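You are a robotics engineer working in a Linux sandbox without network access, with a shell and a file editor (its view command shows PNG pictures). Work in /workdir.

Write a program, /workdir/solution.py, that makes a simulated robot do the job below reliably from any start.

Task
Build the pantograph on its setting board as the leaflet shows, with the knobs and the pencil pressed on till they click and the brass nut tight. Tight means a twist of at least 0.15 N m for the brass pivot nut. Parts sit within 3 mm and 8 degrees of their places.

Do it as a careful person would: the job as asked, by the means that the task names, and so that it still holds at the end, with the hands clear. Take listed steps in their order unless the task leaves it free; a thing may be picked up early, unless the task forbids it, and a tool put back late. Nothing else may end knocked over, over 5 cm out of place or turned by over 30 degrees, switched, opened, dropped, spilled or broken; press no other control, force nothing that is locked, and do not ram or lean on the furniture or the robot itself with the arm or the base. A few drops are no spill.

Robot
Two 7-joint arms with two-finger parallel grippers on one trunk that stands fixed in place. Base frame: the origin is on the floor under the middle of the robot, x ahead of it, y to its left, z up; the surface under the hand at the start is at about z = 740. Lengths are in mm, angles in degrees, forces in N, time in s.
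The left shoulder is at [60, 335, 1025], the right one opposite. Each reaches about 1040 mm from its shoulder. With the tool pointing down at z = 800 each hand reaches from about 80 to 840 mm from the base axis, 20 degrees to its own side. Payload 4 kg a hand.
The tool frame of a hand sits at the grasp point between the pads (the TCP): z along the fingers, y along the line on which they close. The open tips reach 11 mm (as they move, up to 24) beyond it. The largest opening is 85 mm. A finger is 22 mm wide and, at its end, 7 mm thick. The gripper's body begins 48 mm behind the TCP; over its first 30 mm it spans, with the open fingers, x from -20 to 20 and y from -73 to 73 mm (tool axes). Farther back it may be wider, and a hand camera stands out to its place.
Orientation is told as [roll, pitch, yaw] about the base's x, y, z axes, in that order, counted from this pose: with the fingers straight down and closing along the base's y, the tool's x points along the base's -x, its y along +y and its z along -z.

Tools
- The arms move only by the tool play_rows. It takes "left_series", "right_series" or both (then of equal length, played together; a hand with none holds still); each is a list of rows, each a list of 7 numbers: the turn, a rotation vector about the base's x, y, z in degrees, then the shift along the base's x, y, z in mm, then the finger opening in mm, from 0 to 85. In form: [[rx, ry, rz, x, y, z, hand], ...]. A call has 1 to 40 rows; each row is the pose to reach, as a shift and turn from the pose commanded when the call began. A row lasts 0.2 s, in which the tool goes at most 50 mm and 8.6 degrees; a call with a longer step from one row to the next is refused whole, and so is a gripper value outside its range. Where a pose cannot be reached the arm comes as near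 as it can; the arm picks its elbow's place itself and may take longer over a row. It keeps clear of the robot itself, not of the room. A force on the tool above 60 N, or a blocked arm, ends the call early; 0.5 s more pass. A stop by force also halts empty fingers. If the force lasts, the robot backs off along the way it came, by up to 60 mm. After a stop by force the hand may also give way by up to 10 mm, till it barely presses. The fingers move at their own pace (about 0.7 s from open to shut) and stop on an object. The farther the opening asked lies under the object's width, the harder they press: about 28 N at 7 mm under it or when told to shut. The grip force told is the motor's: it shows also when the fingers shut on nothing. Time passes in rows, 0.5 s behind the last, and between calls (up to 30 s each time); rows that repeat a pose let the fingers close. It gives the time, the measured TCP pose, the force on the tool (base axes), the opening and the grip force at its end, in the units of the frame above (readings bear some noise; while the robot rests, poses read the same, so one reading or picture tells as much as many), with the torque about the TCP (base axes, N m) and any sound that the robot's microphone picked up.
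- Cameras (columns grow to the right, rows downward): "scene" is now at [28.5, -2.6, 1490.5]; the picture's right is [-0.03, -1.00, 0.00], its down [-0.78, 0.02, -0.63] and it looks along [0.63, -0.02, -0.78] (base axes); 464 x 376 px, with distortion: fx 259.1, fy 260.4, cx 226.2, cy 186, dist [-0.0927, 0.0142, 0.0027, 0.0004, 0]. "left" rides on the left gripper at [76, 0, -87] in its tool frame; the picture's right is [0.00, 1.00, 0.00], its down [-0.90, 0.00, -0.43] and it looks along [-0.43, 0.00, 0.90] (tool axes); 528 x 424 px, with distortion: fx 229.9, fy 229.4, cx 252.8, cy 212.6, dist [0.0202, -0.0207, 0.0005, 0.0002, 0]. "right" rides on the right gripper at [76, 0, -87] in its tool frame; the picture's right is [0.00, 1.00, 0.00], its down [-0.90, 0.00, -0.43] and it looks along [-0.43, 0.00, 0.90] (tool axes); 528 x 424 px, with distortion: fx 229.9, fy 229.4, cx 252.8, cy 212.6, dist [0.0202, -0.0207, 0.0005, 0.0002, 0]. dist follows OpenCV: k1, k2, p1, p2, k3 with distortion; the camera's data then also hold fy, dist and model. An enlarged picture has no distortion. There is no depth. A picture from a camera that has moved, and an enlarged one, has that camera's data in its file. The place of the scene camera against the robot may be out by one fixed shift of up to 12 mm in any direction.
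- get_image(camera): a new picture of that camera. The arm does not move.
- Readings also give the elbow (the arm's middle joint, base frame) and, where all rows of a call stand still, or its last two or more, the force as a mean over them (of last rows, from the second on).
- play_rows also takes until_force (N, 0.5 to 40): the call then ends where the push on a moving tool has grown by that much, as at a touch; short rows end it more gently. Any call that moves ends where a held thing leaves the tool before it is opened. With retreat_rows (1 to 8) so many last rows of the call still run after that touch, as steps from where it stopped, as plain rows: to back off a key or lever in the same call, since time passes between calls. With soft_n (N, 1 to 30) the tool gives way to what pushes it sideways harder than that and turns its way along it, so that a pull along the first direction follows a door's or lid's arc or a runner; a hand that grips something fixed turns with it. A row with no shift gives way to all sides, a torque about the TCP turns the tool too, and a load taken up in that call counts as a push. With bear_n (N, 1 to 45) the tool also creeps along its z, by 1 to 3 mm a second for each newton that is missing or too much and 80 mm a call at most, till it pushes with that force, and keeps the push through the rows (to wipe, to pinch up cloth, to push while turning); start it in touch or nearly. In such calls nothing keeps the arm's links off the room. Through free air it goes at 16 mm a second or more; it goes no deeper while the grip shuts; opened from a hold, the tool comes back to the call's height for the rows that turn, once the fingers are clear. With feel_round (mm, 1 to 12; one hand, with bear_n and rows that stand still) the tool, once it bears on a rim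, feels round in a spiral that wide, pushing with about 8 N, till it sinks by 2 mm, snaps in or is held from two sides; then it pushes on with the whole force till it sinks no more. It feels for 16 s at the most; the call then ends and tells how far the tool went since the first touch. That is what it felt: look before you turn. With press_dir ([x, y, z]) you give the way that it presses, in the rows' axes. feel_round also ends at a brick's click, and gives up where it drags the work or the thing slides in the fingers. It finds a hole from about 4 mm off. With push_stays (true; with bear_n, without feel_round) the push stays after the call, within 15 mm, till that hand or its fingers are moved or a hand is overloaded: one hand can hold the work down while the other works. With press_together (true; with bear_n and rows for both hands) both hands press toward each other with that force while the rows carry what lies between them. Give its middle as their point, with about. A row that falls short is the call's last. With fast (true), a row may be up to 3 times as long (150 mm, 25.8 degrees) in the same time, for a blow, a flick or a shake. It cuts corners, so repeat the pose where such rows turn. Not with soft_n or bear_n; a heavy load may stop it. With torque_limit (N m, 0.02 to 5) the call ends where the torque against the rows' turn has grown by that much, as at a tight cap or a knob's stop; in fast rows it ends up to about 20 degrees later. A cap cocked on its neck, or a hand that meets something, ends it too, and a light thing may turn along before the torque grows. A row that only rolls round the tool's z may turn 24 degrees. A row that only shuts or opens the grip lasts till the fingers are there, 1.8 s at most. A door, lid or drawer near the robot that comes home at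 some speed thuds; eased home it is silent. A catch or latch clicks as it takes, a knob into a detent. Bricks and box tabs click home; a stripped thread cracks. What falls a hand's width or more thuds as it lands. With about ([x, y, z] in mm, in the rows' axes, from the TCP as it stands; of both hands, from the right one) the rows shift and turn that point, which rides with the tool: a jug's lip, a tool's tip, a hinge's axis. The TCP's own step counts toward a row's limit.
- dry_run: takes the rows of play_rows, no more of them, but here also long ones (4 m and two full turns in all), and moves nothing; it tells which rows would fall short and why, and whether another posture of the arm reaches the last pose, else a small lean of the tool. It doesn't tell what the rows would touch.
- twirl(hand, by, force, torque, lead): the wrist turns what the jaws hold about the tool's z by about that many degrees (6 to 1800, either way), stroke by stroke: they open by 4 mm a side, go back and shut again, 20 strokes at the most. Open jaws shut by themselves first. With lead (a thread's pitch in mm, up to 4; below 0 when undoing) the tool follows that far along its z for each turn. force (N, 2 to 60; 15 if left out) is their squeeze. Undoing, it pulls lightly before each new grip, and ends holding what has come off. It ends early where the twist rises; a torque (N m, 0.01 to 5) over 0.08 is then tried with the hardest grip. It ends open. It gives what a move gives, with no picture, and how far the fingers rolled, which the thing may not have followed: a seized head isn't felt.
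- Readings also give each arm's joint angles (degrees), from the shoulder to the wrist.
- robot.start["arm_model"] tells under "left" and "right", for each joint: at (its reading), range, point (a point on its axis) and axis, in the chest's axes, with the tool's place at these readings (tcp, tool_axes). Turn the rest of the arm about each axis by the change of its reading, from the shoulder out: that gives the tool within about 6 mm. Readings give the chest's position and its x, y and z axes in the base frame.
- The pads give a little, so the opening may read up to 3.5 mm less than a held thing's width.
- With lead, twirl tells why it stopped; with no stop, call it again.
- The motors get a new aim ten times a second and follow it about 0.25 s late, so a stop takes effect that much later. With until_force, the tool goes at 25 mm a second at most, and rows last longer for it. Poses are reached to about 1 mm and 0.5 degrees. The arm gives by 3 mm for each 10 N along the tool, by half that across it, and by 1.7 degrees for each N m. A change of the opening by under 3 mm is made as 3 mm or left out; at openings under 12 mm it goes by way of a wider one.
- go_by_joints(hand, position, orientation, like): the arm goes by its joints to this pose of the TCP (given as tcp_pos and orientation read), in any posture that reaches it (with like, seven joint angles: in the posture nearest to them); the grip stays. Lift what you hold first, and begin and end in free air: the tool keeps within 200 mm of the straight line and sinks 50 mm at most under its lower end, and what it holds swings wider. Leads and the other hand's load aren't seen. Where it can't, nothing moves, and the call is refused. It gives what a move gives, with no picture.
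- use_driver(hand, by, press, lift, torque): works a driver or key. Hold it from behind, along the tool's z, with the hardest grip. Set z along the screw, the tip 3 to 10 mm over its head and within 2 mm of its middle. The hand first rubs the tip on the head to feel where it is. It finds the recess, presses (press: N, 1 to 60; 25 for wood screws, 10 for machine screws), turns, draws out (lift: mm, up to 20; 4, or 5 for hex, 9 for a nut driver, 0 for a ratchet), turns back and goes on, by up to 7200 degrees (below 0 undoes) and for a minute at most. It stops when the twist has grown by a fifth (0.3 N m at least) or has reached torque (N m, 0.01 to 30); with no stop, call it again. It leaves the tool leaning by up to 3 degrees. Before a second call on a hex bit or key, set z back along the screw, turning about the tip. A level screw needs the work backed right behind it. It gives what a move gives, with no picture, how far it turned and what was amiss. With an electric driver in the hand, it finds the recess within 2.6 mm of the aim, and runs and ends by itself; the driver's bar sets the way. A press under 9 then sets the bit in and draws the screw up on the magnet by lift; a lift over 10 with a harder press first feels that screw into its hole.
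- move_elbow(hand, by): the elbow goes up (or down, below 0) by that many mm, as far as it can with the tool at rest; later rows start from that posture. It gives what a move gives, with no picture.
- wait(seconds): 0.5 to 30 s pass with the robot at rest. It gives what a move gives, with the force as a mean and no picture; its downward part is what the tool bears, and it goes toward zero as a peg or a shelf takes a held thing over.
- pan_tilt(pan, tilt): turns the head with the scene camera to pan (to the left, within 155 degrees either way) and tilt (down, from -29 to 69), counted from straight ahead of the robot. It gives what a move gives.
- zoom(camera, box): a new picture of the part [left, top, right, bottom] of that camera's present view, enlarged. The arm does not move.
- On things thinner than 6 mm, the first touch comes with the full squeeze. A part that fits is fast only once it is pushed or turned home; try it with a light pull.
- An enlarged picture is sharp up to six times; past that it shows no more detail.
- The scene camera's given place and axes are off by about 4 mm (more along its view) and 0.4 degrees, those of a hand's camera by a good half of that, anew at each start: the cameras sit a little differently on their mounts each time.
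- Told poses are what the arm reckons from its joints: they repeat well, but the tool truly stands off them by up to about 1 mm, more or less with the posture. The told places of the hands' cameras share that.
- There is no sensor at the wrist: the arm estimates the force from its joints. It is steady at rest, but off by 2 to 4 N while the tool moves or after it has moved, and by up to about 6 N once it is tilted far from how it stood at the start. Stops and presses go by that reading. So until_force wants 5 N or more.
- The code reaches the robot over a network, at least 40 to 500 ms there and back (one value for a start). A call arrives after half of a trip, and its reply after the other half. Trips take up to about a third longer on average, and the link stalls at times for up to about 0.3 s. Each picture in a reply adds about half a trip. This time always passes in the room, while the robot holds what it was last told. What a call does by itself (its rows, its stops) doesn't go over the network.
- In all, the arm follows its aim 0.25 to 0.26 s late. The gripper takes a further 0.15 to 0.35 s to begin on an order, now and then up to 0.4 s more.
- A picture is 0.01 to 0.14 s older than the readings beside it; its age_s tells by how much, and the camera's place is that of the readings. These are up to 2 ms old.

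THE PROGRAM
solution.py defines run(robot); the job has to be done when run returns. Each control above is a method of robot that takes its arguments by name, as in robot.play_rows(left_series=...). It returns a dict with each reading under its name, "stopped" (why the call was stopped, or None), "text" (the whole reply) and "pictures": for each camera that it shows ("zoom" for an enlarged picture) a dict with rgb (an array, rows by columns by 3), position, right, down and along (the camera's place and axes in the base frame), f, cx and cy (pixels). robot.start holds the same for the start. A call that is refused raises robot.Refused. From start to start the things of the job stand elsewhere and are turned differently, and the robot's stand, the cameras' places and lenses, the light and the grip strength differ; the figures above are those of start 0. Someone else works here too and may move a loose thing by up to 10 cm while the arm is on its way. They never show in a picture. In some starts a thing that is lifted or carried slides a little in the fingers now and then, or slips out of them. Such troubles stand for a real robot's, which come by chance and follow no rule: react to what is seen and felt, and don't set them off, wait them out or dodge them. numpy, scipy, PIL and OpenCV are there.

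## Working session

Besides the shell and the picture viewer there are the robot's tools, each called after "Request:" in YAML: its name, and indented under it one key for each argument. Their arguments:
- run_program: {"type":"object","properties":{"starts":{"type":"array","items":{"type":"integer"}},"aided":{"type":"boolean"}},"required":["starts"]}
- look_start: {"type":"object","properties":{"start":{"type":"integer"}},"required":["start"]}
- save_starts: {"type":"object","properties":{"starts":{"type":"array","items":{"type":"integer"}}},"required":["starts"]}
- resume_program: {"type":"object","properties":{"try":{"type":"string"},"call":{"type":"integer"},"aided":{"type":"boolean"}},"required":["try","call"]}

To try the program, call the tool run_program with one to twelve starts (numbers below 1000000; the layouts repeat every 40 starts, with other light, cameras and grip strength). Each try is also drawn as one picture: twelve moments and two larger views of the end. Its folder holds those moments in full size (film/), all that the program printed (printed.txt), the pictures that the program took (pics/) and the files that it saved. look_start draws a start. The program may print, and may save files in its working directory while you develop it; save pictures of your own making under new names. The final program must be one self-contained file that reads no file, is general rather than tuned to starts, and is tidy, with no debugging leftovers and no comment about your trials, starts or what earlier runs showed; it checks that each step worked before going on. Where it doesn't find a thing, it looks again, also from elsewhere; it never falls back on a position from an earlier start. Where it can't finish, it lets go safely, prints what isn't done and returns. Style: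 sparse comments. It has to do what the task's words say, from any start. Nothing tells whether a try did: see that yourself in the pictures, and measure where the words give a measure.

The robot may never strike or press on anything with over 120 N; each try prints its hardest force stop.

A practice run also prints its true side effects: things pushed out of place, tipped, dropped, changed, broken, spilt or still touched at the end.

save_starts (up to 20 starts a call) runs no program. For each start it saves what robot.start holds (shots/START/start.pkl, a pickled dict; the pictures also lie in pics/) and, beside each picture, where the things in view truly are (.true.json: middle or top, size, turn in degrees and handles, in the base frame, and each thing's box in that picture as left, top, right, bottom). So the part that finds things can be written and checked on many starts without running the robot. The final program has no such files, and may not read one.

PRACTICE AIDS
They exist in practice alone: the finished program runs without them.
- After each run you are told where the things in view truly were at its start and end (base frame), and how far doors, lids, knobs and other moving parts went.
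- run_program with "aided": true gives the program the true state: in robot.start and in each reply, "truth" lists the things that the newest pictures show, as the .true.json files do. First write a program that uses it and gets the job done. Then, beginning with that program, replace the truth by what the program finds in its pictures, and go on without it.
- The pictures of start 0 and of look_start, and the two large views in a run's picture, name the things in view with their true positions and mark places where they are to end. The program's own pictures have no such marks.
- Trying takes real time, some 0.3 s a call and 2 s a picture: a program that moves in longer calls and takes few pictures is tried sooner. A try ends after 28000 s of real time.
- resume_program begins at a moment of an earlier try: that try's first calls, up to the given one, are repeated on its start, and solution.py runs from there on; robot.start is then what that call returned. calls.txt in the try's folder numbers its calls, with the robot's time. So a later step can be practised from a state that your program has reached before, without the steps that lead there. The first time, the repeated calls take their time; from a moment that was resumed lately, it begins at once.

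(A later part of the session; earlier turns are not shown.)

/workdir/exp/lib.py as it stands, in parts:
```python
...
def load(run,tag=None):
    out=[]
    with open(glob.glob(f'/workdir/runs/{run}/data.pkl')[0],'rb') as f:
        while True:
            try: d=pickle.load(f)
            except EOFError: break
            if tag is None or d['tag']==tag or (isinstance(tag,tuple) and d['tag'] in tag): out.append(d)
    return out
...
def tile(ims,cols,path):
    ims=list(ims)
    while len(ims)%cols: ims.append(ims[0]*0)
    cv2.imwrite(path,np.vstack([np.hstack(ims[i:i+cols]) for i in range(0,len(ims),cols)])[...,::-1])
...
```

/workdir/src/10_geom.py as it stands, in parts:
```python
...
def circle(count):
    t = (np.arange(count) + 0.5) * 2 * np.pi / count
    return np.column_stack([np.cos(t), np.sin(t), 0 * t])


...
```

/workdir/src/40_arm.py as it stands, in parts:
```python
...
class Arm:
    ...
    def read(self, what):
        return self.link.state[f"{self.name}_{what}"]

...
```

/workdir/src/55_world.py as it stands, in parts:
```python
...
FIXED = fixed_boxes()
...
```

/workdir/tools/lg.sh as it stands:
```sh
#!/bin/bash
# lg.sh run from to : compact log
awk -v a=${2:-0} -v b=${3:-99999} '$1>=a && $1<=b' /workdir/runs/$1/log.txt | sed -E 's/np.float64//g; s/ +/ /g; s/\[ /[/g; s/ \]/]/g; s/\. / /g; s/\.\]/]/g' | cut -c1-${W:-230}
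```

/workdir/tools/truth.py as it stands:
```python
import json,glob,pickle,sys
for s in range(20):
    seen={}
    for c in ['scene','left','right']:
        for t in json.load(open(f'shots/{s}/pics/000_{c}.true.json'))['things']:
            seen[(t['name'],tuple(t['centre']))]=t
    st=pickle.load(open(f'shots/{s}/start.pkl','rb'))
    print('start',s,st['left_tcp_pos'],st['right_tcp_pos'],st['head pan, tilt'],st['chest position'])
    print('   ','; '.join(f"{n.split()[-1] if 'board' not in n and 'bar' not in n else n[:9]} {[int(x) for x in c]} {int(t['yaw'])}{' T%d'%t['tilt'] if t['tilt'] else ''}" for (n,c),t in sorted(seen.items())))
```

```bash
cd /workdir; grep -n -A70 "knob on the tracer pin mount" runs/012_start0/log.txt | cut -d- -f2- | sed -E 's/np.float64//g; s/ +/ /g; s/\[ /[/g; s/ \]/]/g' | cut -c1-520 | tail -52
```

```text
 496.1 #303 above [-0.02 -0.19 7.28] [-0.22 -0.21 0.16] [-0.3 0.2 0.7]
 497.6 #304 felt [0.28 -0.29 1.28] [-1.2 -0.8 5.1]
 561.3 #305 > twirl {'fingers rolled': 890.0, 'strokes': 6}
 561.3 #305 twirl [-70.05 140.23 53.31] time: 561.3
left_tcp_pos: [343.5, 645.0, 1010.9]
left_orientation: [-0.1, 0.5, -135.8]
left_ft_force: [0.3, 0.2, -0.8]
left_mean force: [0.14, 0.16, -0.83]
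left_torque: [-0.08, -0.03, 0.0]
left_gripper_width: 32.8
left_grip_force: 0.1
left_joint angles: [-54.1, 17.7, -8.0, 92.2, 2.7, 69.8, 1.4]
left_elbow: [129.9, 435.9, 1426.1]
right_tcp_pos: [575.4, 80.8, 825.4]
right_orientation: [-0.1, -0.9, 5
 620.9 #306 > twirl {'fingers rolled': 730.0, 'strokes': 5}
 620.9 #306 twirl [-70.15 140.33 51.41] time: 620.9
left_tcp_pos: [343.5, 645.0, 1010.9]
left_orientation: [-0.1, 0.5, -135.8]
left_ft_force: [0.1, 0.0, -0.8]
left_mean force: [0.1, 0.07, -0.79]
left_torque: [-0.06, -0.04, -0.02]
left_gripper_width: 32.8
left_grip_force: 0.1
left_joint angles: [-54.0, 17.7, -7.9, 92.2, 2.7, 69.8, 1.4]
left_elbow: [129.9, 435.9, 1426.1]
right_tcp_pos: [575.3, 80.9, 823.5]
right_orientation: [-0.5, -1.1, 
 683.5 #307 > twirl the twist at the wrist rose to the torque asked for {'fingers rolled': 553.0, 'strokes': 6}
 683.5 #307 twirl [-70.45 140.33 50.01] time: 683.5
left_tcp_pos: [343.5, 645.0, 1010.9]
left_orientation: [-0.1, 0.5, -135.8]
left_ft_force: [0.7, -1.4, 0.2]
left_mean force: [0.53, -1.31, 0.22]
left_torque: [0.2, 0.13, 0.05]
left_gripper_width: 32.8
left_grip_force: 0.0
left_joint angles: [-54.0, 17.7, -7.9, 92.2, 2.6, 69.8, 1.4]
left_elbow: [129.9, 435.9, 1426.1]
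right_tcp_pos: [575.0, 80.9, 822.1]
right_orientation: [-0.5, 0.7, -163
 686.7 #311 after [-0.65 0.06 -5.] 0.73 0.29
 686.7 #311 == the pencil mount right price 5.02 part [99.32 -300.93 29.5] 0.0 pick [0. 0. 180.] place [0. 0. -165.] to [-70. -140. 33.7] 0.0 w 14.0 ((27.0), (27.0)) [0. 0. 34.81]
 692.8 #314 hover [-0.25 0.4 0.] 0.0 score 0.52
 697.0 #316 at pick [-0.22 0.54 -0.7] [0.6 -0. 0.5]
 698.3 #317 closed 14.1 27.7 [-0.12 0.54 -0.2] [0.6 -0.1 0.4]
 701.3 #319 in hand [1.13 0.52 -2.88] -1.77 score 0.52 [0.52 0.52 0.52 0.47 0.38 0.52] width 14.1
 701.3 #319 SLID [1.13 0.52 -2.88] -1.77
 701.3 #319 mark [0.23 0.64 0.] 0.55 3.26
 704.1 #321 above [-0.24 -0.27 56.03] [-0.31 -0.01 0.05] [-0.7 -0.7 -0.1]
 709.0 #322 > play_rows stopped in row 20 (right hand): touch 
 709.0 #322 felt [0.26 0.42 3.93] [-0.3 -0.3 3.1]
```

```bash
cd /workdir; grep -E "heard|pushed (15|25|35)|== the (knob|pencil|brass)|TROUBLE|FAILED|SLID|twirl" runs/012_start2/log.txt | sed -E 's/np.float64//g; s/ +/ /g; s/\[ /[/g; s/ \]/]/g' | cut -c1-200; echo; grep -E "heard|TROUBLE|FAILED|SLID" runs/012_start0/log.txt | cut -c1-150; ls runs/012_start0; sed -n 258,263p runs/012_start1/calls.txt | cut -c1-600
```

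```text
 353.0 #239 == the pencil bar mount right price 5.15 part [-24.59 -225.16 -7.56] 0.0 pick [0. 0. 179.92] place [0. 0. -140.48] to [14.85 -70. 24.] 0.0 w 20.0 ((33.0), (33.0)) [-32. 0. 16.82]
 379.6 #256 == the knob on the apex pin mount right price 9.33 part [-154.41 -279.84 -12.3] 0.0 pick [0. 30. -120.] place [0. 30. -135.] to [99.7 0. 35.] 0.0 w 18.0 ((31.0), (31.0)) [-2.26 -3.92 22.83
 391.2 #263 SLID [-1.73 0.36 1.18] -3.45
 396.3 #267 pushed 15 [0.16 -0.45 0.35] [-1.8 -1.9 8.1] 
 398.1 #268 pushed 25 [0.56 -0.45 0.05] [-2.81 -2.89 12.2] 
 400.5 #269 > play_rows {'heard': 'snap'}
 400.5 #269 pushed 35 [1.16 0.35 -0.75] [-3.8 -2.59 15.2] 
 403.7 #273 == the knob on the left pin mount left price 6.05 part [-168.65 -101.73 -12.91] 0.0 pick [0. 0. 120.] place [0. 0. 150.] to [14.85 70. 35.] 0.0 w 18.0 ((31.0), (31.0)) [0. 0. 20.4]
 427.0 #285 pushed 15 [0.86 -0.4 1.85] [-3.3 0.2 12.4] 
 429.1 #286 > play_rows {'heard': 'snap'}
 429.1 #286 pushed 25 [0.36 0. 0.55] [-4.6 1.21 15.7] 
 431.4 #287 pushed 35 [0.66 -0.5 0.55] [-4.5 1.21 19.6] 
 434.6 #291 == the knob on the right pin mount right price 7.29 part [92.22 -356.55 -12.93] 0.0 pick [0. 0. -120.] place [0. 0. -150.] to [14.85 -70. 35.] 0.0 w 18.0 ((31.0), (31.0)) [0. 0. 21.9]
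 441.8 #293 FAILED the right arm does not reach there
 444.0 #295 TROUBLE the right arm does not reach there
 452.0 #301 == the knob on the right pin mount right price 6.88 part [92.33 -356.52 -11.7] 0.0 pick [0. 0. -120.] place [0. 0. -150.] to [14.85 -70. 35.] 0.0 w 18.0 ((31.0), (31.0)) [0. 0. 20.4]
 469.7 #312 pushed 15 [1.33 0.45 2.5] [-2.4 -1.4 11.2] 
 471.8 #313 pushed 25 [1.43 0.35 2.2] [-3.6 -1.49 15.] 
 474.4 #314 > play_rows {'heard': 'snap'}
 474.4 #314 pushed 35 [1.23 0.65 1.3] [-5.6 -2.29 19.7] 
 477.8 #318 == the knob on the tracer pin move right price 19.76 part [-60.63 -466.8 -24.52] 180.0 pick [-0. -15. 180.] place [0. 61. -90.] to [-100. -340. -10.13] 104.0 w 18.0 ((31.0), (31.0)) [-9.79
 506.7 #336 == the knob on the tracer pin move right price 9.75 part [-96.65 -344.64 -10.02] 86.39 pick [0. -11.39 -88.32] place [0. 47. -150.] to [-100. -340. -9.63] 28.0 w 18.0 ((31.0), (31.0)) [-19
 532.1 #354 == the knob on the tracer pin mount right price 5.22 part [-104.38 -343.04 -11.71] 0.0 pick [0. 0. 180.] place [0. 0. -135.] to [-70. 0. 35.] 0.0 w 18.0 ((31.0), (31.0)) [0. 0. 20.4]
 547.1 #365 pushed 15 [0.71 0.94 1.15] [-2. -1.9 12.4] 
 548.9 #366 > play_rows {'heard': 'snap'}
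 548.9 #366 pushed 25 [0.21 0.64 0.35] [-2.6 -2.6 15.9] 
 551.3 #367 pushed 35 [0.71 1.14 0.25] [-4.01 -3.79 21.5] 
 554.5 #371 == the brass nut move right price 10.59 part [-169.63 -435.54 -18.17] 90.15 pick [-0. -45.15 80.26] place [0. 17. -120.] to [-80. -60. 9.45] 28.0 w 28.0 ((41.0), (41.0)) [-13.66 0. 15.66]
 583.4 #389 == the brass nut mount left price 3.0 part [-81.58 -63.73 7.77] 0.0 pick [0. 0. 135.] place [0. 0. 150.] to [-70. 140. 31.] 0.0 w 28.0 ((41.0), (41.0)) [0. 0. 19.82]
 666.8 #401 > twirl {'fingers rolled': 910.0, 'strokes': 6}
 666.8 #401 twirl [-68.7 140.33 52.37] time: 666.8
 726.0 #402 > twirl {'fingers rolled': 720.0, 'strokes': 5}
 726.0 #402 twirl [-69. 141.13 51.77] time: 726.0
 788.6 #403 > twirl the twist at the wrist rose to the torque asked for {'fingers rolled': 541.0, 'strokes': 6}
 788.6 #403 twirl [-69.1 140.23 50.57] time: 788.6
 791.4 #407 == the pencil mount right price 4.91 part [100.27 -300.13 29.95] 0.0 pick [0. 0. -165.] place [0. 0. -150.] to [-70. -140. 33.7] 0.0 w 14.0 ((27.0), (27.0)) [0. 0. 34.81]
 820.3 #420 > play_rows stopped in row 6 (right hand): touch {'heard': 'snap'}
 820.3 #420 pushed 15 [0.2 0.12 1.83] [1.2 -0.5 -1.3] 
 822.3 #421 pushed 25 [0.2 -0.18 1.23] [-3.71 -2.69 17.8] 
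 824.8 #422 pushed 35 [1.2 0.32 -1.57] [-2.8 -1.59 18.] 

 214.2 #126   SLID [-1.25  0.48  4.82] 0.52
 382.6 #229   > play_rows  {'heard': 'snap'}
 409.8 #246   > play_rows  {'heard': 'snap'}
 436.8 #263   > play_rows  {'heard': 'snap'}
 444.4 #269 FAILED the pivot knob has moved
 447.6 #271 TROUBLE the pivot knob has moved
 476.5 #289   > play_rows  {'heard': 'snap'}
 701.3 #319   SLID [ 1.13  0.52 -2.88] -1.77
calls.txt
data.pkl
film
film.png
log.txt
pics
printed.txt
solution.py
258 433.2 s play_rows
259 434.8 s play_rows
260 436.9 s play_rows
261 439.4 s play_rows
262 440.5 s play_rows
263 441.9 s play_rows
```

```bash
cd /workdir; tail -12 runs/012_start0/log.txt | sed -E 's/np.float64//g; s/ +/ /g; s/\[ /[/g; s/ \]/]/g' | cut -c1-200; echo; tail -16 runs/012_start2/log.txt | sed -E 's/np.float64//g; s/ +/ /g; s/\[ /[/g; s/ \]/]/g' | cut -c1-200; echo;  W=200 tools/lg.sh 012_start2 583 604; W=200 tools/lg.sh 012_start0 436 496;  W=200 tools/lg.sh 012_start2 434 452; cat runs/012_start0/printed.txt
```

```text
 697.0 #316 at pick [-0.22 0.54 -0.7] [0.6 -0. 0.5]
 698.3 #317 closed 14.1 27.7 [-0.12 0.54 -0.2] [0.6 -0.1 0.4]
 701.3 #319 in hand [1.13 0.52 -2.88] -1.77 score 0.52 [0.52 0.52 0.52 0.47 0.38 0.52] width 14.1
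 701.3 #319 SLID [1.13 0.52 -2.88] -1.77
 701.3 #319 mark [0.23 0.64 0.] 0.55 3.26
 704.1 #321 above [-0.24 -0.27 56.03] [-0.31 -0.01 0.05] [-0.7 -0.7 -0.1]
 709.0 #322 > play_rows stopped in row 20 (right hand): touch 
 709.0 #322 felt [0.26 0.42 3.93] [-0.3 -0.3 3.1]
 711.0 #323 pushed 15 [1.46 0.32 0.93] [-1.6 0.3 15.8] 
 713.0 #324 pushed 25 [1.97 0.52 -0.97] [-1.6 -0.2 16.3] 
 715.2 #325 pushed 35 [2.06 0.42 -1.07] [-4.1 -1.29 22.] 
 718.9 #329 after [0.97 0.99 3.86] 0.57 0.25

right_orientation: [-0.2, 0.
 791.4 #407 after [0.58 0.58 -3.95] 0.76 0.15
 791.4 #407 == the pencil mount right price 4.91 part [100.27 -300.13 29.95] 0.0 pick [0. 0. -165.] place [0. 0. -150.] to [-70. -140. 33.7] 0.0 w 14.0 ((27.0), (27.0)) [0. 0. 34.81]
 802.5 #411 hover [-0.27 0.25 0.] 0.0 score 0.55
 806.9 #413 at pick [0.05 0.36 -0.94] [0.9 -1.2 0.2]
 808.1 #414 closed 14.1 39.8 [0.05 0.36 -0.64] [0.9 -1.2 0.5]
 811.0 #416 in hand [0.64 0.01 -1.53] -2.42 score 0.55 [0.55 0.55 0.55 0.55 0.35 0.3] width 14.1
 811.0 #416 mark [1.35 0.33 0.] 0.43 3.2
 813.3 #418 above [0.4 0.02 56.23] [0.03 0.15 -0.01] [1.6 -0.6 -0.4]
 818.2 #419 > play_rows stopped in row 20 (right hand): touch 
 818.2 #419 felt [-0.1 0.42 3.03] [1.5 -0.3 0.9]
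 820.3 #420 > play_rows stopped in row 6 (right hand): touch {'heard': 'snap'}
 820.3 #420 pushed 15 [0.2 0.12 1.83] [1.2 -0.5 -1.3] 
 822.3 #421 pushed 25 [0.2 -0.18 1.23] [-3.71 -2.69 17.8] 
 824.8 #422 pushed 35 [1.2 0.32 -1.57] [-2.8 -1.59 18.] 
 828.0 #426 after [1.02 -0.51 2.] 0.53 0.21

 583.4 #389 examine brass pivot nut [-79.79 -58.96 8.94] -> [-81.58 -63.73 7.77] tilt 0.0 score 0.73
 583.4 #389 == the brass nut mount left price 3.0 part [-81.58 -63.73 7.77] 0.0 pick [0 0 135] place [0 0 150] to [-70 140 31] 0.0 w 28.0 ((41.0), (41.0)) [0 0 19.82]
 593.2 #392 hover [-0.46 0.88 0] 0.0 score 0.76
 595.9 #394 at pick [0.37 -0.51 -0.31] [0.1 -1.7 -0.7]
 597.6 #395 closed 27.9 39.8 [0.27 -0.41 0.39] [-0.3 -1.6 -1.1]
 600.4 #397 in hand [-0.55 0.19 1.62] 0.35 score 0.68 [0.68 0.68 0.49 0.68 0.49 0.68] width 27.9
 600.4 #397 mark [0.58 0.4 0] 0.53 6.91
 602.6 #399 above [0.26 0.27 7.86] [0.11 -0 0.02] [-0.2 -0.8 -0.9]
 604.0 #400 felt [0.06 0.37 1.26] [-2.4 -1.9 5.7]
 436.8 #263 > play_rows {'heard': 'snap'}
 436.8 #263 pushed 35 [1.25 -0.03 -1.28] [-5.41 -2.79 17.6] 
 440.4 #267 after [0.73 0.32 0.66] 0.83 0.59
 440.4 #267 == the knob on the tracer pin mount right price 6.89 part [-193.04 -313.43 -25.76] 0.0 pick [0 0 180] place [0 0 -150] to [-70 0 35] 0.0 w 18.0 ((31.0), (31.0)) [-4 0 21.9]
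 444.4 #269 hover [-0.86 -0.77 0] 0.0 score 0.11
 444.4 #269 FAILED the pivot knob has moved
 447.6 #271 TROUBLE the pivot knob has moved
 455.4 #277 examine pivot knob [-202.11 -283.25 -25.43] -> [-203.34 -284.76 -25.18] tilt 0.0 score 0.74
 455.4 #277 == the knob on the tracer pin mount right price 6.21 part [-203.34 -284.76 -25.18] 0.0 pick [0 0 180] place [0 0 -150] to [-70 0 35] 0.0 w 18.0 ((31.0), (31.0)) [0 0 21.9]
 459.2 #279 hover [-0.06 0.18 0] 0.0 score 0.74
 462.3 #281 at pick [0.19 0.35 0.09] [-0.4 0 0.1]
 463.6 #282 closed 18.0 27.6 [-0.01 0.25 0.09] [-0.8 0.1 0.7]
 467.7 #284 in hand [0.07 0.44 0.11] -0.03 score 0.64 [0.64 0.64 0.64 0.47 0.64 0.33] width 18.0
 467.7 #284 mark [0.46 -0.15 0] 0.68 7.68
 471.2 #286 above [0.46 0.04 9.4] [-0.14 -0.16 0.06] [-0.6 0.4 0.8]
 472.8 #287 felt [0.56 0.34 1.3] [-1.9 -1.1 6.6]
 474.5 #288 pushed 15 [0.96 0.94 1.1] [-3.91 -2.49 14.3] 
 476.5 #289 > play_rows {'heard': 'snap'}
 476.5 #289 pushed 25 [0.96 0.54 0] [-4.71 -2.09 17.3] 
 479.0 #290 pushed 35 [1.36 1.04 -2] [-4.01 -2.09 18.9] 
 482.6 #294 after [0.88 0.74 0.98] 0.78 0.46
 482.6 #294 == the brass nut mount right price 4.12 part [-150.28 -109.03 -13.2] 0.0 pick [0 0 -150] place [0 0 -135] to [-70 140 31] 0.0 w 28.0 ((41.0), (41.0)) [0 0 21.32]
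 486.0 #296 hover [-0.09 0.03 0] 0.0 score 0.78
 489.1 #298 at pick [-0.4 0.33 -0.1] [-0.3 -0.5 0.2]
 490.4 #299 closed 27.9 28.4 [0.2 0.53 0.2] [0 0.4 0.5]
 493.4 #301 in hand [-0.45 0.62 0.42] 0.09 score 0.67 [0.67 0.53 0.67 0.67 0.53 0.31] width 27.9
 493.4 #301 mark [0.59 0.46 0] 0.56 7.02
 434.6 #291 after [0.88 -0.23 1.05] 0.84 0.58
 434.6 #291 == the knob on the right pin mount right price 7.29 part [92.22 -356.55 -12.93] 0.0 pick [0 0 -120] place [0 0 -150] to [14.85 -70 35] 0.0 w 18.0 ((31.0), (31.0)) [0 0 21.9]
 439.2 #292 reset [-42.7 17.3 7.1 92.4 -2.2 70.2 6.5]
 441.8 #293 FAILED the right arm does not reach there
 444.0 #295 TROUBLE the right arm does not reach there
 452.0 #301 examine pivot knob [91.47 -356.21 -14.64] -> [92.33 -356.52 -11.7] tilt 0.0 score 0.8
 452.0 #301 == the knob on the right pin mount right price 6.88 part [92.33 -356.52 -11.7] 0.0 pick [0 0 -120] place [0 0 -150] to [14.85 -70 35] 0.0 w 18.0 ((31.0), (31.0)) [0 0 20.4]
the knob on the tracer pin the pivot knob has moved
```

```bash
cd /workdir; cp solution.py exp/solution_012.py; cat > solution.py <<'EOF'
import numpy as np
def run(robot):
    H = "right"
    z0 = np.array(robot.start[H + "_tcp_pos"])
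    print(list(robot.start))
    def P(tag, rows, **k):
        r = robot.play_rows(**{H + "_series": rows}, **k)
        extra = [l for l in r["text"].split("\n") if not l.startswith(("left_", "right_", "chest", "head", "time"))]
        print(tag, r["time"], np.round(np.array(r[H + "_tcp_pos"]) - z0, 1), r[H + "_ft_force"], r.get(H + "_mean force"), extra)
        return r
    row = lambda x=0, y=0, z=0, g=0: [0, 0, 0, x, y, z, g]
    P("down", [row(z=-3*i) for i in (1, 2, 3, 4)], until_force=8)
    P("stay", [row()] * 3)
    P("-3", [row(z=-3)] * 3)
    P("stay", [row()] * 3)
    P("+6", [row(z=6)] * 3)
    P("bear10", [row()] * 8, bear_n=10)
    P("stay", [row()] * 3)
    P("bear25", [row()] * 8, bear_n=25)
    P("bear35", [row()] * 8, bear_n=35)
    P("stay", [row()] * 3)
EOF
```

```text
(no output)
```

Request:
resume_program:
  try: "012_start0"
  call: 286
  aided: true

```text
start 0: the program ran to its end; ended at 488 s after 10 calls; force stops 0; side effects: pg knob0 is still touched; pg short0 is still touched; picture: runs/013_start0/film.png
truly, at the start (base frame, mm): white glide middle [704.0, 358.0, 776.0], turned -150.0 degrees; white glide middle [773.0, 310.0, 776.0], turned -28.0 degrees; red tracer middle [532.0, 371.0, 764.0], turned 73.0 degrees; white glide middle [488.0, 371.0, 764.0], turned -18.0 degrees; plain long bar middle [620.0, 165.0, 764.0], turned -180.0 degrees; short bar middle [620.0, 230.0, 764.0], turned -180.0 degrees; pencil bar middle [620.0, -285.0, 770.0], turned -180.0 degrees; short bar middle [620.0, -350.0, 764.0], turned -180.0 degrees; pivot knob middle [453.0, -373.0, 747.0], turned 131.0 degrees; pivot knob middle [538.0, -459.0, 759.0], turned -115.0 degrees; pivot knob middle [521.0, -354.0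, 759.0], turned 135.0 degrees; brass pivot nut middle [495.0, -169.0, 759.0], turned 80.0 degrees; collared pencil middle [745.0, -360.0, 801.0], turned -90.0 degrees; pantograph parts board middle [620.0, -60.0, 774.0], turned -90.0 degrees; setting board middle [645.0, -60.0, 776.0], turned -90.0 degrees
truly, at the end (base frame, mm): white glide middle [661.0, -129.0, 783.0], turned 169.0 degrees; white glide middle [746.0, -59.0, 783.0], turned -29.0 degrees; red tracer middle [577.0, -59.0, 783.0], turned 29.0 degrees; white glide middle [661.0, 11.0, 783.0], turned -47.0 degrees; plain long bar middle [661.0, 11.0, 788.0], turned 141.0 degrees; short bar middle [619.0, -23.0, 796.0], turned 40.0 degrees; pencil bar middle [661.0, -129.0, 802.0], turned -140.0 degrees; short bar middle [619.0, -94.0, 788.0], turned 141.0 degrees; pivot knob middle [577.0, -59.0, 807.0], turned 162.0 degrees; pivot knob middle [661.0, -129.0, 807.0], turned -83.0 degrees; pivot knob middle [661.0, 11.0, 807.0], turned -179.0 degrees; brass pivot nut middle [495.0, -169.0, 759.0], turned 80.0 degrees; collared pencil middle [745.0, -360.0, 801.0], turned -90.0 degrees; pantograph parts board middle [620.0, -60.0, 774.0], turned -90.0 degrees; setting board middle [646.0, -59.0, 776.0], turned -90.0 degrees; pantograph leaflet middle [917.0, -63.0, 873.0], turned -91.0 degrees
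['stopped', 'text', 'time', 'left_tcp_pos', 'left_orientation', 'left_ft_force', 'left_torque', 'left_gripper_width', 'left_grip_force', 'left_joint angles', 'left_elbow', 'right_tcp_pos', 'right_orientation', 'right_ft_force', 'right_torque', 'right_gripper_width', 'right_grip_force', 'right_joint angles', 'right_elbow', "right joints allow a turn about the tool's z of", 'chest position', 'chest axes', 'head pan, tilt', 'truth', 'pictures', 'arm_model']
down 472.8 [ 0.2  0.1 -8.4] [-1.9, -1.2, 5.1] None ["right joints allow a turn about the tool's z of: [210.0, -210.0]"]
stay 474.1 [ 0.2  0.2 -8.4] [-1.9, -1.2, 6.1] [-1.86, -1.18, 5.7] ["right joints allow a turn about the tool's z of: [210.0, -210.0]"]
-3 475.4 [ 0.5  0.5 -8.5] [-3.1, -1.9, 10.3] [-3.26, -2.05, 10.33] ["right joints allow a turn about the tool's z of: [210.0, -210.0]"]
stay 476.8 [ 0.5  0.6 -8.5] [-3.3, -1.9, 10.4] [-3.17, -1.95, 10.42] ["right joints allow a turn about the tool's z of: [210.0, -210.0]"]
+6 478.1 [ 0.1 -0.2 -8.2] [-0.8, -0.6, 0.9] [-1.02, -0.4, 1.49] ["right joints allow a turn about the tool's z of: [210.0, -210.0]"]
bear10 480.4 [ 0.6  0.4 -8.5] [-3.2, -2.3, 9.9] [-3.01, -2.31, 8.86] ["right joints allow a turn about the tool's z of: [210.0, -210.0]"]
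stay 481.8 [ 0.6  0.5 -8.5] [-3.0, -2.2, 9.9] [-3.12, -2.32, 9.74] ["right joints allow a turn about the tool's z of: [210.0, -210.0]"]
bear25 484.1 [  1.3   1.2 -15. ] [-7.4, -2.8, 25.4] [-5.64, -2.42, 20.89] ["right joints allow a turn about the tool's z of: [210.0, -210.0]", 'heard: snap']
bear35 486.5 [  1.5   1.3 -15.1] [-10.9, -5.1, 34.9] [-10.63, -4.88, 33.75] ["right joints allow a turn about the tool's z of: [210.0, -210.0]"]
stay 487.8 [  1.6   1.4 -15.1] [-10.7, -4.9, 34.8] [-10.83, -4.94, 34.82] ["right joints allow a turn about the tool's z of: [210.0, -210.0]"]
```

```bash
cd /workdir; cat > exp/raw_head.py <<'EOF'
import numpy as np
def run(robot):
    H = HAND
    z0 = np.array(robot.start[H + "_tcp_pos"])
    def show(tag, r):
        extra = [l for l in r["text"].split("\n") if not l.startswith(("left_", "right_", "chest", "head", "time", "right joints", "left joints"))]
        print(tag, r["time"], np.round(np.array(r[H + "_tcp_pos"]) - z0, 1), r[H + "_orientation"], r[H + "_ft_force"], r[H + "_gripper_width"], extra)
        return r
    def P(tag, rows, **k):
        return show(tag, robot.play_rows(**{H + "_series": rows}, **k))
    row = lambda x=0, y=0, z=0, g=0: [0, 0, 0, x, y, z, g]
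EOF
(echo 'HAND="right"'; cat exp/raw_head.py; cat <<'EOF'
    P("aside", [row(x=2.5, y=-1)] * 2)
    P("down", [row(z=-3*i) for i in (1, 2, 3, 4)], until_force=8)
    P("round", [row()] * 3, bear_n=10, feel_round=4, press_dir=[0, 0, -1])
    P("stay", [row()] * 3)
    P("open", [row(g=31)])
    P("up", [row(z=14*i, g=31) for i in (1, 2)])
    P("close", [row(g=0)])
    P("touch", [row(z=-3*i) for i in range(1, 12)], until_force=6)
    P("bear12", [row()] * 8, bear_n=12, press_dir=[0, 0, -1])
    P("bear16", [row()] * 8, bear_n=16, press_dir=[0, 0, -1])
    P("bear20", [row()] * 8, bear_n=20, press_dir=[0, 0, -1])
    P("bear25", [row()] * 8, bear_n=25, press_dir=[0, 0, -1])
    P("up", [row(z=10*i) for i in (1, 2, 3, 4, 5)])
EOF
) > solution.py
```

```text
(no output)
```

Request:
resume_program:
  try: "012_start0"
  call: 286

```text
start 0: the program ran to its end; ended at 508 s after 13 calls; force stops 0; side effects: none; picture: runs/014_start0/film.png
truly, at the start (base frame, mm): white glide middle [704.0, 358.0, 776.0], turned -150.0 degrees; white glide middle [773.0, 310.0, 776.0], turned -28.0 degrees; red tracer middle [532.0, 371.0, 764.0], turned 73.0 degrees; white glide middle [488.0, 371.0, 764.0], turned -18.0 degrees; plain long bar middle [620.0, 165.0, 764.0], turned -180.0 degrees; short bar middle [620.0, 230.0, 764.0], turned -180.0 degrees; pencil bar middle [620.0, -285.0, 770.0], turned -180.0 degrees; short bar middle [620.0, -350.0, 764.0], turned -180.0 degrees; pivot knob middle [453.0, -373.0, 747.0], turned 131.0 degrees; pivot knob middle [538.0, -459.0, 759.0], turned -115.0 degrees; pivot knob middle [521.0, -354.0, 759.0], turned 135.0 degrees; brass pivot nut middle [495.0, -169.0, 759.0], turned 80.0 degrees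; collared pencil middle [745.0, -360.0, 801.0], turned -90.0 degrees; pantograph parts board middle [620.0, -60.0, 774.0], turned -90.0 degrees; setting board middle [645.0, -60.0, 776.0], turned -90.0 degrees
truly, at the end (base frame, mm): white glide middle [661.0, -130.0, 783.0], turned 171.0 degrees; red tracer middle [576.0, -60.0, 783.0], turned 34.0 degrees; plain long bar middle [660.0, 10.0, 788.0], turned 140.0 degrees; short bar middle [618.0, -25.0, 796.0], turned 39.0 degrees; pencil bar middle [661.0, -131.0, 802.0], turned -140.0 degrees; short bar middle [618.0, -95.0, 788.0], turned 141.0 degrees; pivot knob middle [576.0, -60.0, 807.0], turned 162.0 degrees; pivot knob middle [661.0, -130.0, 807.0], turned -82.0 degrees; pivot knob middle [745.0, -60.0, 807.0], turned 92.0 degrees; pivot knob middle [661.0, 10.0, 807.0], turned 180.0 degrees; brass pivot nut middle [495.0, -169.0, 759.0], turned 80.0 degrees; collared pencil middle [745.0, -360.0, 801.0], turned -90.0 degrees; setting board middle [646.0, -60.0, 776.0], turned -90.0 degrees; pantograph parts board middle [620.0, -60.0, 774.0], turned -90.0 degrees; pantograph leaflet middle [917.0, -63.0, 873.0], turned -91.0 degrees
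aside 472.4 [ 2.2 -1.1  0.3] [0.2, 0.3, -149.8] [0.0, -0.1, 1.3] 18.0 []
down 473.8 [ 2.4 -0.7 -2.6] [0.2, 0.3, -149.8] [-0.6, -0.7, 1.4] 18.0 ["stopped in row 4 (right hand): the force on the tool changed by as much as was asked; the commanded pose now lies on the row's line, as far along as the tool got"]
round 489.2 [-1.4 -0.6 -8.9] [0.4, 1.0, -149.7] [-0.6, 1.1, 3.0] 18.0 ['the right tool went since the first touch: [-4.3, -0.5, -6.5]', 'stopped in row 3 (right hand): it sank and bears again, or is held from two sides; the commanded pose is now the measured one']
stay 490.6 [-1.3 -0.7 -8.9] [0.4, 1.0, -149.7] [-0.5, 1.1, 3.0] 18.0 []
open 491.9 [ -1.4  -1.  -10.2] [0.4, 1.0, -149.7] [-0.4, 0.7, 0.8] 30.8 []
up 493.1 [-0.5 -1.4 18.6] [0.5, 1.1, -149.7] [-0.8, 0.3, 0.9] 30.8 []
close 494.4 [-0.6 -1.5 18.3] [0.5, 1.0, -149.7] [-0.8, 0.3, 0.9] 0.0 []
touch 496.8 [-1.  -0.8  0.8] [0.4, 1.0, -149.7] [-1.0, -0.6, 2.6] 0.0 ["stopped in row 8 (right hand): the force on the tool changed by as much as was asked; the commanded pose now lies on the row's line, as far along as the tool got"]
bear12 499.1 [ 0.  -0.4  0.4] [0.3, 0.9, -149.7] [-2.4, -1.1, 11.6] 0.0 []
bear16 501.5 [ 0.2 -0.4  0.2] [0.3, 1.2, -149.7] [-2.8, -0.9, 15.1] 0.0 []
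bear20 503.8 [ 0.1 -0.3 -0.6] [0.3, 1.1, -149.7] [-4.6, -1.8, 21.4] 0.0 ['heard: snap']
bear25 506.1 [ 0.4  0.1 -0.6] [0.3, 1.1, -149.7] [-6.2, -2.7, 26.7] 0.0 []
up 507.9 [-1.1 -0.8 33.8] [0.2, 0.8, -149.7] [-0.7, -1.9, -0.6] 0.0 []
```

```bash
cd /workdir; (echo 'HAND="right"'; cat exp/raw_head.py; cat <<'EOF'
    P("aside", [row(x=1.8, y=-1.2)] * 2)
    P("down", [row(z=-3*i) for i in (1, 2, 3, 4)], until_force=7)
    P("round", [row()] * 3, bear_n=9, feel_round=4, press_dir=[0, 0, -1])
    P("stay", [row()] * 3)
    for i in range(4):
        r = show("twirl", robot.twirl(hand=H, by=1080, force=20, torque=0.25, lead=1.0))
        if r["stopped"]: break
    for t in (0.25, 0.35, 0.5, 0.7, 1.0, 1.5):
        r = show("twirl %s" % t, robot.twirl(hand=H, by=90, force=40, torque=t, lead=1.0))
    P("up", [row(z=10*i, g=40) for i in (1, 2, 3, 4, 5)])
EOF
) > solution.py
```

```text
(no output)
```

Request:
resume_program:
  try: "012_start0"
  call: 303

```text
start 0: the program ran to its end; ended at 788 s after 14 calls; force stops 0; side effects: none; picture: runs/015_start0/film.png
truly, at the start (base frame, mm): white glide middle [704.0, 358.0, 776.0], turned -150.0 degrees; white glide middle [773.0, 310.0, 776.0], turned -28.0 degrees; red tracer middle [532.0, 371.0, 764.0], turned 73.0 degrees; white glide middle [488.0, 371.0, 764.0], turned -18.0 degrees; plain long bar middle [620.0, 165.0, 764.0], turned -180.0 degrees; short bar middle [620.0, 230.0, 764.0], turned -180.0 degrees; pencil bar middle [620.0, -285.0, 770.0], turned -180.0 degrees; short bar middle [620.0, -350.0, 764.0], turned -180.0 degrees; pivot knob middle [453.0, -373.0, 747.0], turned 131.0 degrees; pivot knob middle [538.0, -459.0, 759.0], turned -115.0 degrees; pivot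 knob middle [521.0, -354.0, 759.0], turned 135.0 degrees; brass pivot nut middle [495.0, -169.0, 759.0], turned 80.0 degrees; collared pencil middle [745.0, -360.0, 801.0], turned -90.0 degrees; pantograph parts board middle [620.0, -60.0, 774.0], turned -90.0 degrees; setting board middle [645.0, -60.0, 776.0], turned -90.0 degrees
truly, at the end (base frame, mm): white glide middle [746.0, -60.0, 783.0], turned -29.0 degrees; red tracer middle [576.0, -61.0, 783.0], turned 31.0 degrees; plain long bar middle [661.0, 10.0, 788.0], turned 141.0 degrees; short bar middle [619.0, -25.0, 796.0], turned 40.0 degrees; pencil bar middle [661.0, -129.0, 802.0], turned -141.0 degrees; short bar middle [619.0, -95.0, 788.0], turned 141.0 degrees; pivot knob middle [576.0, -61.0, 807.0], turned 165.0 degrees; pivot knob middle [746.0, -60.0, 807.0], turned 93.0 degrees; pivot knob middle [661.0, 10.0, 807.0], turned -179.0 degrees; brass pivot nut middle [575.0, 80.0, 799.0], turned 47.0 degrees; pantograph parts board middle [620.0, -60.0, 774.0], turned -90.0 degrees; setting board middle [646.0, -60.0, 776.0], turned -90.0 degrees; pantograph leaflet middle [917.0, -63.0, 873.0], turned -91.0 degrees
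aside 497.2 [ 2.1 -1.2  0. ] [0.3, -0.2, -134.7] [-0.7, 0.2, 0.2] 27.9 []
down 498.9 [ 2.1 -1.1 -4.2] [0.3, -0.2, -134.7] [-1.3, 0.5, 0.9] 27.9 ["stopped in row 4 (right hand): the force on the tool changed by as much as was asked; the commanded pose now lies on the row's line, as far along as the tool got"]
round 510.3 [ 0.4 -1.  -7.2] [-0.7, 1.5, -134.9] [-0.2, 0.7, -0.7] 26.4 ['the right tool went since the first touch: [-1.6, -0.2, -3.2]', 'stopped in row 3 (right hand): it sank and bears again, or is held from two sides; the commanded pose is now the measured one']
stay 511.6 [ 0.4 -1.  -7.2] [-0.7, 1.4, -134.9] [-0.4, 0.7, -0.8] 26.4 []
twirl 575.6 [ -0.6  -2.3 -10.6] [0.4, -1.4, 45.5] [0.2, 0.2, -0.3] 40.7 ['fingers rolled: 900.0', 'strokes: 6']
twirl 636.1 [ -0.8  -2.4 -11.4] [0.9, -1.6, 45.5] [0.0, -1.7, -0.5] 40.7 ['fingers rolled: 720.0', 'strokes: 5']
twirl 698.8 [ -0.3  -1.9 -12.7] [-1.0, 1.3, -158.9] [1.1, -1.1, 0.7] 40.7 ['fingers rolled: 553.0', 'strokes: 6', 'stopped: the twist at the wrist rose to the torque asked for']
twirl 0.25 711.2 [ -0.3  -1.9 -12.7] [-0.6, 0.7, -160.4] [0.0, 0.1, -0.4] 40.7 ['fingers rolled: 2.0', 'strokes: 2', 'stopped: the twist at the wrist rose to the torque asked for']
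twirl 0.35 724.2 [ -0.8  -1.9 -12.7] [-0.4, 0.7, -165.9] [0.6, -0.7, -0.4] 40.7 ['fingers rolled: 2.0', 'strokes: 2', 'stopped: the twist at the wrist rose to the torque asked for']
twirl 0.5 733.4 [ -0.6  -2.  -12.8] [-0.8, -0.2, 104.4] [-1.0, -0.7, 0.5] 41.1 ['fingers rolled: 90.0', 'strokes: 2']
twirl 0.7 748.2 [ -0.5  -2.1 -12.8] [-0.6, -0.8, 74.8] [-1.0, -0.1, 0.9] 42.9 ['fingers rolled: 90.0', 'strokes: 2']
twirl 1.0 763.1 [ -0.3  -1.7 -12.9] [0.0, -1.0, 45.6] [-0.4, -0.4, -0.1] 42.0 ['fingers rolled: 90.0', 'strokes: 2']
twirl 1.5 786.2 [ -0.4  -1.6 -12.7] [-0.4, -1.0, 76.1] [-0.3, -0.9, 0.7] 40.5 ['fingers rolled: 90.0', 'strokes: 2']
up 787.9 [-0.3 -2.1 37.5] [-0.4, -1.0, 76.2] [-0.8, -1.3, -0.7] 40.5 []
```

```bash
cd /workdir; cat exp/lib.py exp/show.py tools/build.sh; python3 - <<'EOF'
import pickle
f=open('/workdir/runs/007_start3/data.pkl','rb')
while True:
    try: d=pickle.load(f)
    except EOFError: break
    if d['tag']=='scene':
        print([(v['rgb'].shape, round(v['focal'])) for v in d['views']], list(d))
EOF
python3 tools/truth.py 2>/dev/null | head -5 | cut -c1-400
```

```text
import sys,pickle,time,glob
exec(''.join(open(f).read() for f in sorted(glob.glob('/workdir/src/[0-8]*.py'))))
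def note(*a): print(*a)
SH={'white glide':GLIDE,'red tracer':TRACER,'pivot knob':KNOB,'brass pivot nut':NUT,'collared pencil':PENCIL}
def load(run,tag=None):
    out=[]
    with open(glob.glob(f'/workdir/runs/{run}/data.pkl')[0],'rb') as f:
        while True:
            try: d=pickle.load(f)
            except EOFError: break
            if tag is None or d['tag']==tag or (isinstance(tag,tuple) and d['tag'] in tag): out.append(d)
    return out
def mk(d):
    hid=None
    if d['tool'] is not None:
        tt=inverse(d['tool']); eye=apply(tt,d['eye']); hid=lambda p: behind_gripper(apply(tt,p),eye,max(d['opening'],0.))
    v=View(d['rgb'],d['focal'],d['centre'],hid); v.eye,v.axes,v.told,v.tool,v.opening=d['eye'],d['axes'],d['told'],d['tool'],d['opening']
    return v
def draw(v,shape,pose,half=32,size=320,text='',more=()):
    im=np.clip(255*(v.rgb/255.)**0.6,0,255).astype(np.uint8)
    c=v.project(pose[:3,3]); k=size/(2*half*v.scale(pose[:3,3]))
    im=cv2.warpAffine(im,np.float32([[k,0,size/2-k*c[0]],[0,k,size/2-k*c[1]]]),(size,size),flags=cv2.INTER_CUBIC)
    for (s,p),col in zip([(shape,pose)]+list(more),[(0,255,255),(0,255,0),(255,0,255)]*3):
        if s is None: continue
        P,T=seen_edges(v,s,p)
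        for u in (v.project(P)-c)*k+size/2: cv2.circle(im,(int(round(u[0])),int(round(u[1]))),1,col,-1)
    cv2.putText(im,text,(3,12),0,0.42,(255,255,0),1)
    return im
def tile(ims,cols,path):
    ims=list(ims)
    while len(ims)%cols: ims.append(ims[0]*0)
    cv2.imwrite(path,np.vstack([np.hstack(ims[i:i+cols]) for i in range(0,len(ims),cols)])[...,::-1])
SH={n:s for s,n in NAMES.items()}
# show.py run tags [indices] : overlays of kept pictures
exec(open('/workdir/exp/lib.py').read())
ims=[]
D=load(sys.argv[1],tuple(sys.argv[2].split(',')))
if len(sys.argv)>3: D=[d for d in D if any(abs(d['time']-float(t))<0.3 for t in sys.argv[3].split(','))]
for d in D:
    for x in d['views']:
        v=mk(x); sh=SH[d['shape']]
        ims.append(draw(v,sh,d['pose'],min(sh.reach*1.25+10,110),int(__import__('os').environ.get('S',330)),f"{d['time']:.0f} {d['tag']} {d.get('score',0):.2f}"))
tile(ims,min(len(ims),int(__import__('os').environ.get('C',5))),'/workdir/view/a.png')
#!/bin/bash
# build.sh [dev|final] [extra file replacing the main module]
cd /workdir
if [ -n "$2" ]; then files="$(ls src/[0-8]*.py) $2"; else files="$(ls src/[0-9]*.py)"; fi
if [ "$1" = final ]; then cat $files | grep -v '# DEV$' > solution.py; else cat $files > solution.py; fi
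python3 -m py_compile solution.py && wc -l solution.py
[((380, 464, 3), 1019), ((380, 464, 3), 766), ((380, 464, 3), 856)] ['tag', 'views', 'time', 'board', 'truth']
start 0 [521.0, 154.6, 1007.8] [476.5, -262.0, 1077.8] [-1.8, 50.9] [-0.0, 0.0, 1024.9]
    nut [495, -169, 759] 80; pencil [745, -360, 801] -90; pantograp [620, -60, 774] -90; pencil ba [620, -285, 770] -180; knob [453, -373, 747] 131; knob [521, -354, 759] 135; knob [538, -459, 759] -115; plain lon [620, 165, 764] -180; tracer [532, 371, 764] 73; setting b [645, -60, 776] -90; short bar [620, -350, 764] -180; short bar [620, 230, 764] -180; glide [488, 371, 764] -18; glide [704, 35
start 1 [507.0, 273.8, 1053.8] [481.8, -252.2, 1051.5] [-5.8, 54.9] [-0.1, 0.0, 1024.7]
    nut [785, -316, 750] 117 T32; pencil [745, -260, 801] -90; pantograp [620, 40, 774] -90; pencil ba [620, -185, 770] -180; knob [507, -300, 759] 38; knob [647, -373, 759] 120; knob [726, -376, 759] -43; knob [765, -364, 759] -152; plain lon [620, 265, 764] -180; tracer [520, 320, 776] 180; setting b [645, 40, 776] -90; short bar [620, -250, 764] -180; short bar [620, 330, 764] -180; glide [488,
start 2 [495.0, 223.8, 1046.1] [503.9, -201.5, 1019.7] [-3.3, 50.5] [-0.0, -0.1, 1024.9]
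```

```bash
cd /workdir; python3 - <<'EOF'
exec(open('/workdir/exp/lib.py').read())
ims=[]
for r in ('007_start3','007_start4'):
    for d in load(r,'scene'):
        ims+= [v['rgb'] for v in d['views']]
print([i.shape for i in ims])
tile([cv2.resize(i,(464,380)) for i in ims],3,'view/a.png')
import json
# extents of small parts in the board frame over the known layouts
P=[]
for s in range(24):
    t=json.load(open(glob.glob(f'shots/{s}/pics/*scene.true.json')[0]))
    t=t if isinstance(t,list) else t.get('things',t)
    b=[x for x in t if x['name']=='setting board'][0]['centre']
    for x in t:
        if x['name'] in ('white glide','red tracer','pivot knob','brass pivot nut'): P.append((s,x['name'],x['centre'][0]-b[0],x['centre'][1]-b[1],x['centre'][2]-772,x['centre'][0],x['centre'][1]))
A=np.array([p[2:] for p in P]); print(len(P),A.min(0),A.max(0))
img=np.full((560,1300,3),255,np.uint8)
def px(x,y): return (int(650-y),int(280-x))
for x0,x1,y0,y1,top in FIXED: cv2.rectangle(img,px(x0,y0),px(x1,y1),(120,120,120),1)
col={'white glide':(0,160,0),'red tracer':(0,0,255),'pivot knob':(0,0,0),'brass pivot nut':(0,170,220)}
for s,n,x,y,z,_,_ in P: cv2.circle(img,px(x,y),4,col[n],-1)
cv2.imwrite('view/b.png',img)
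EOF
```

```text
[(380, 464, 3), (380, 464, 3), (380, 464, 3), (380, 464, 3), (380, 464, 3), (380, 464, 3)]
215 [-226. -477.  -25.  389. -537.] [216. 478.   9. 861. 568.]
```

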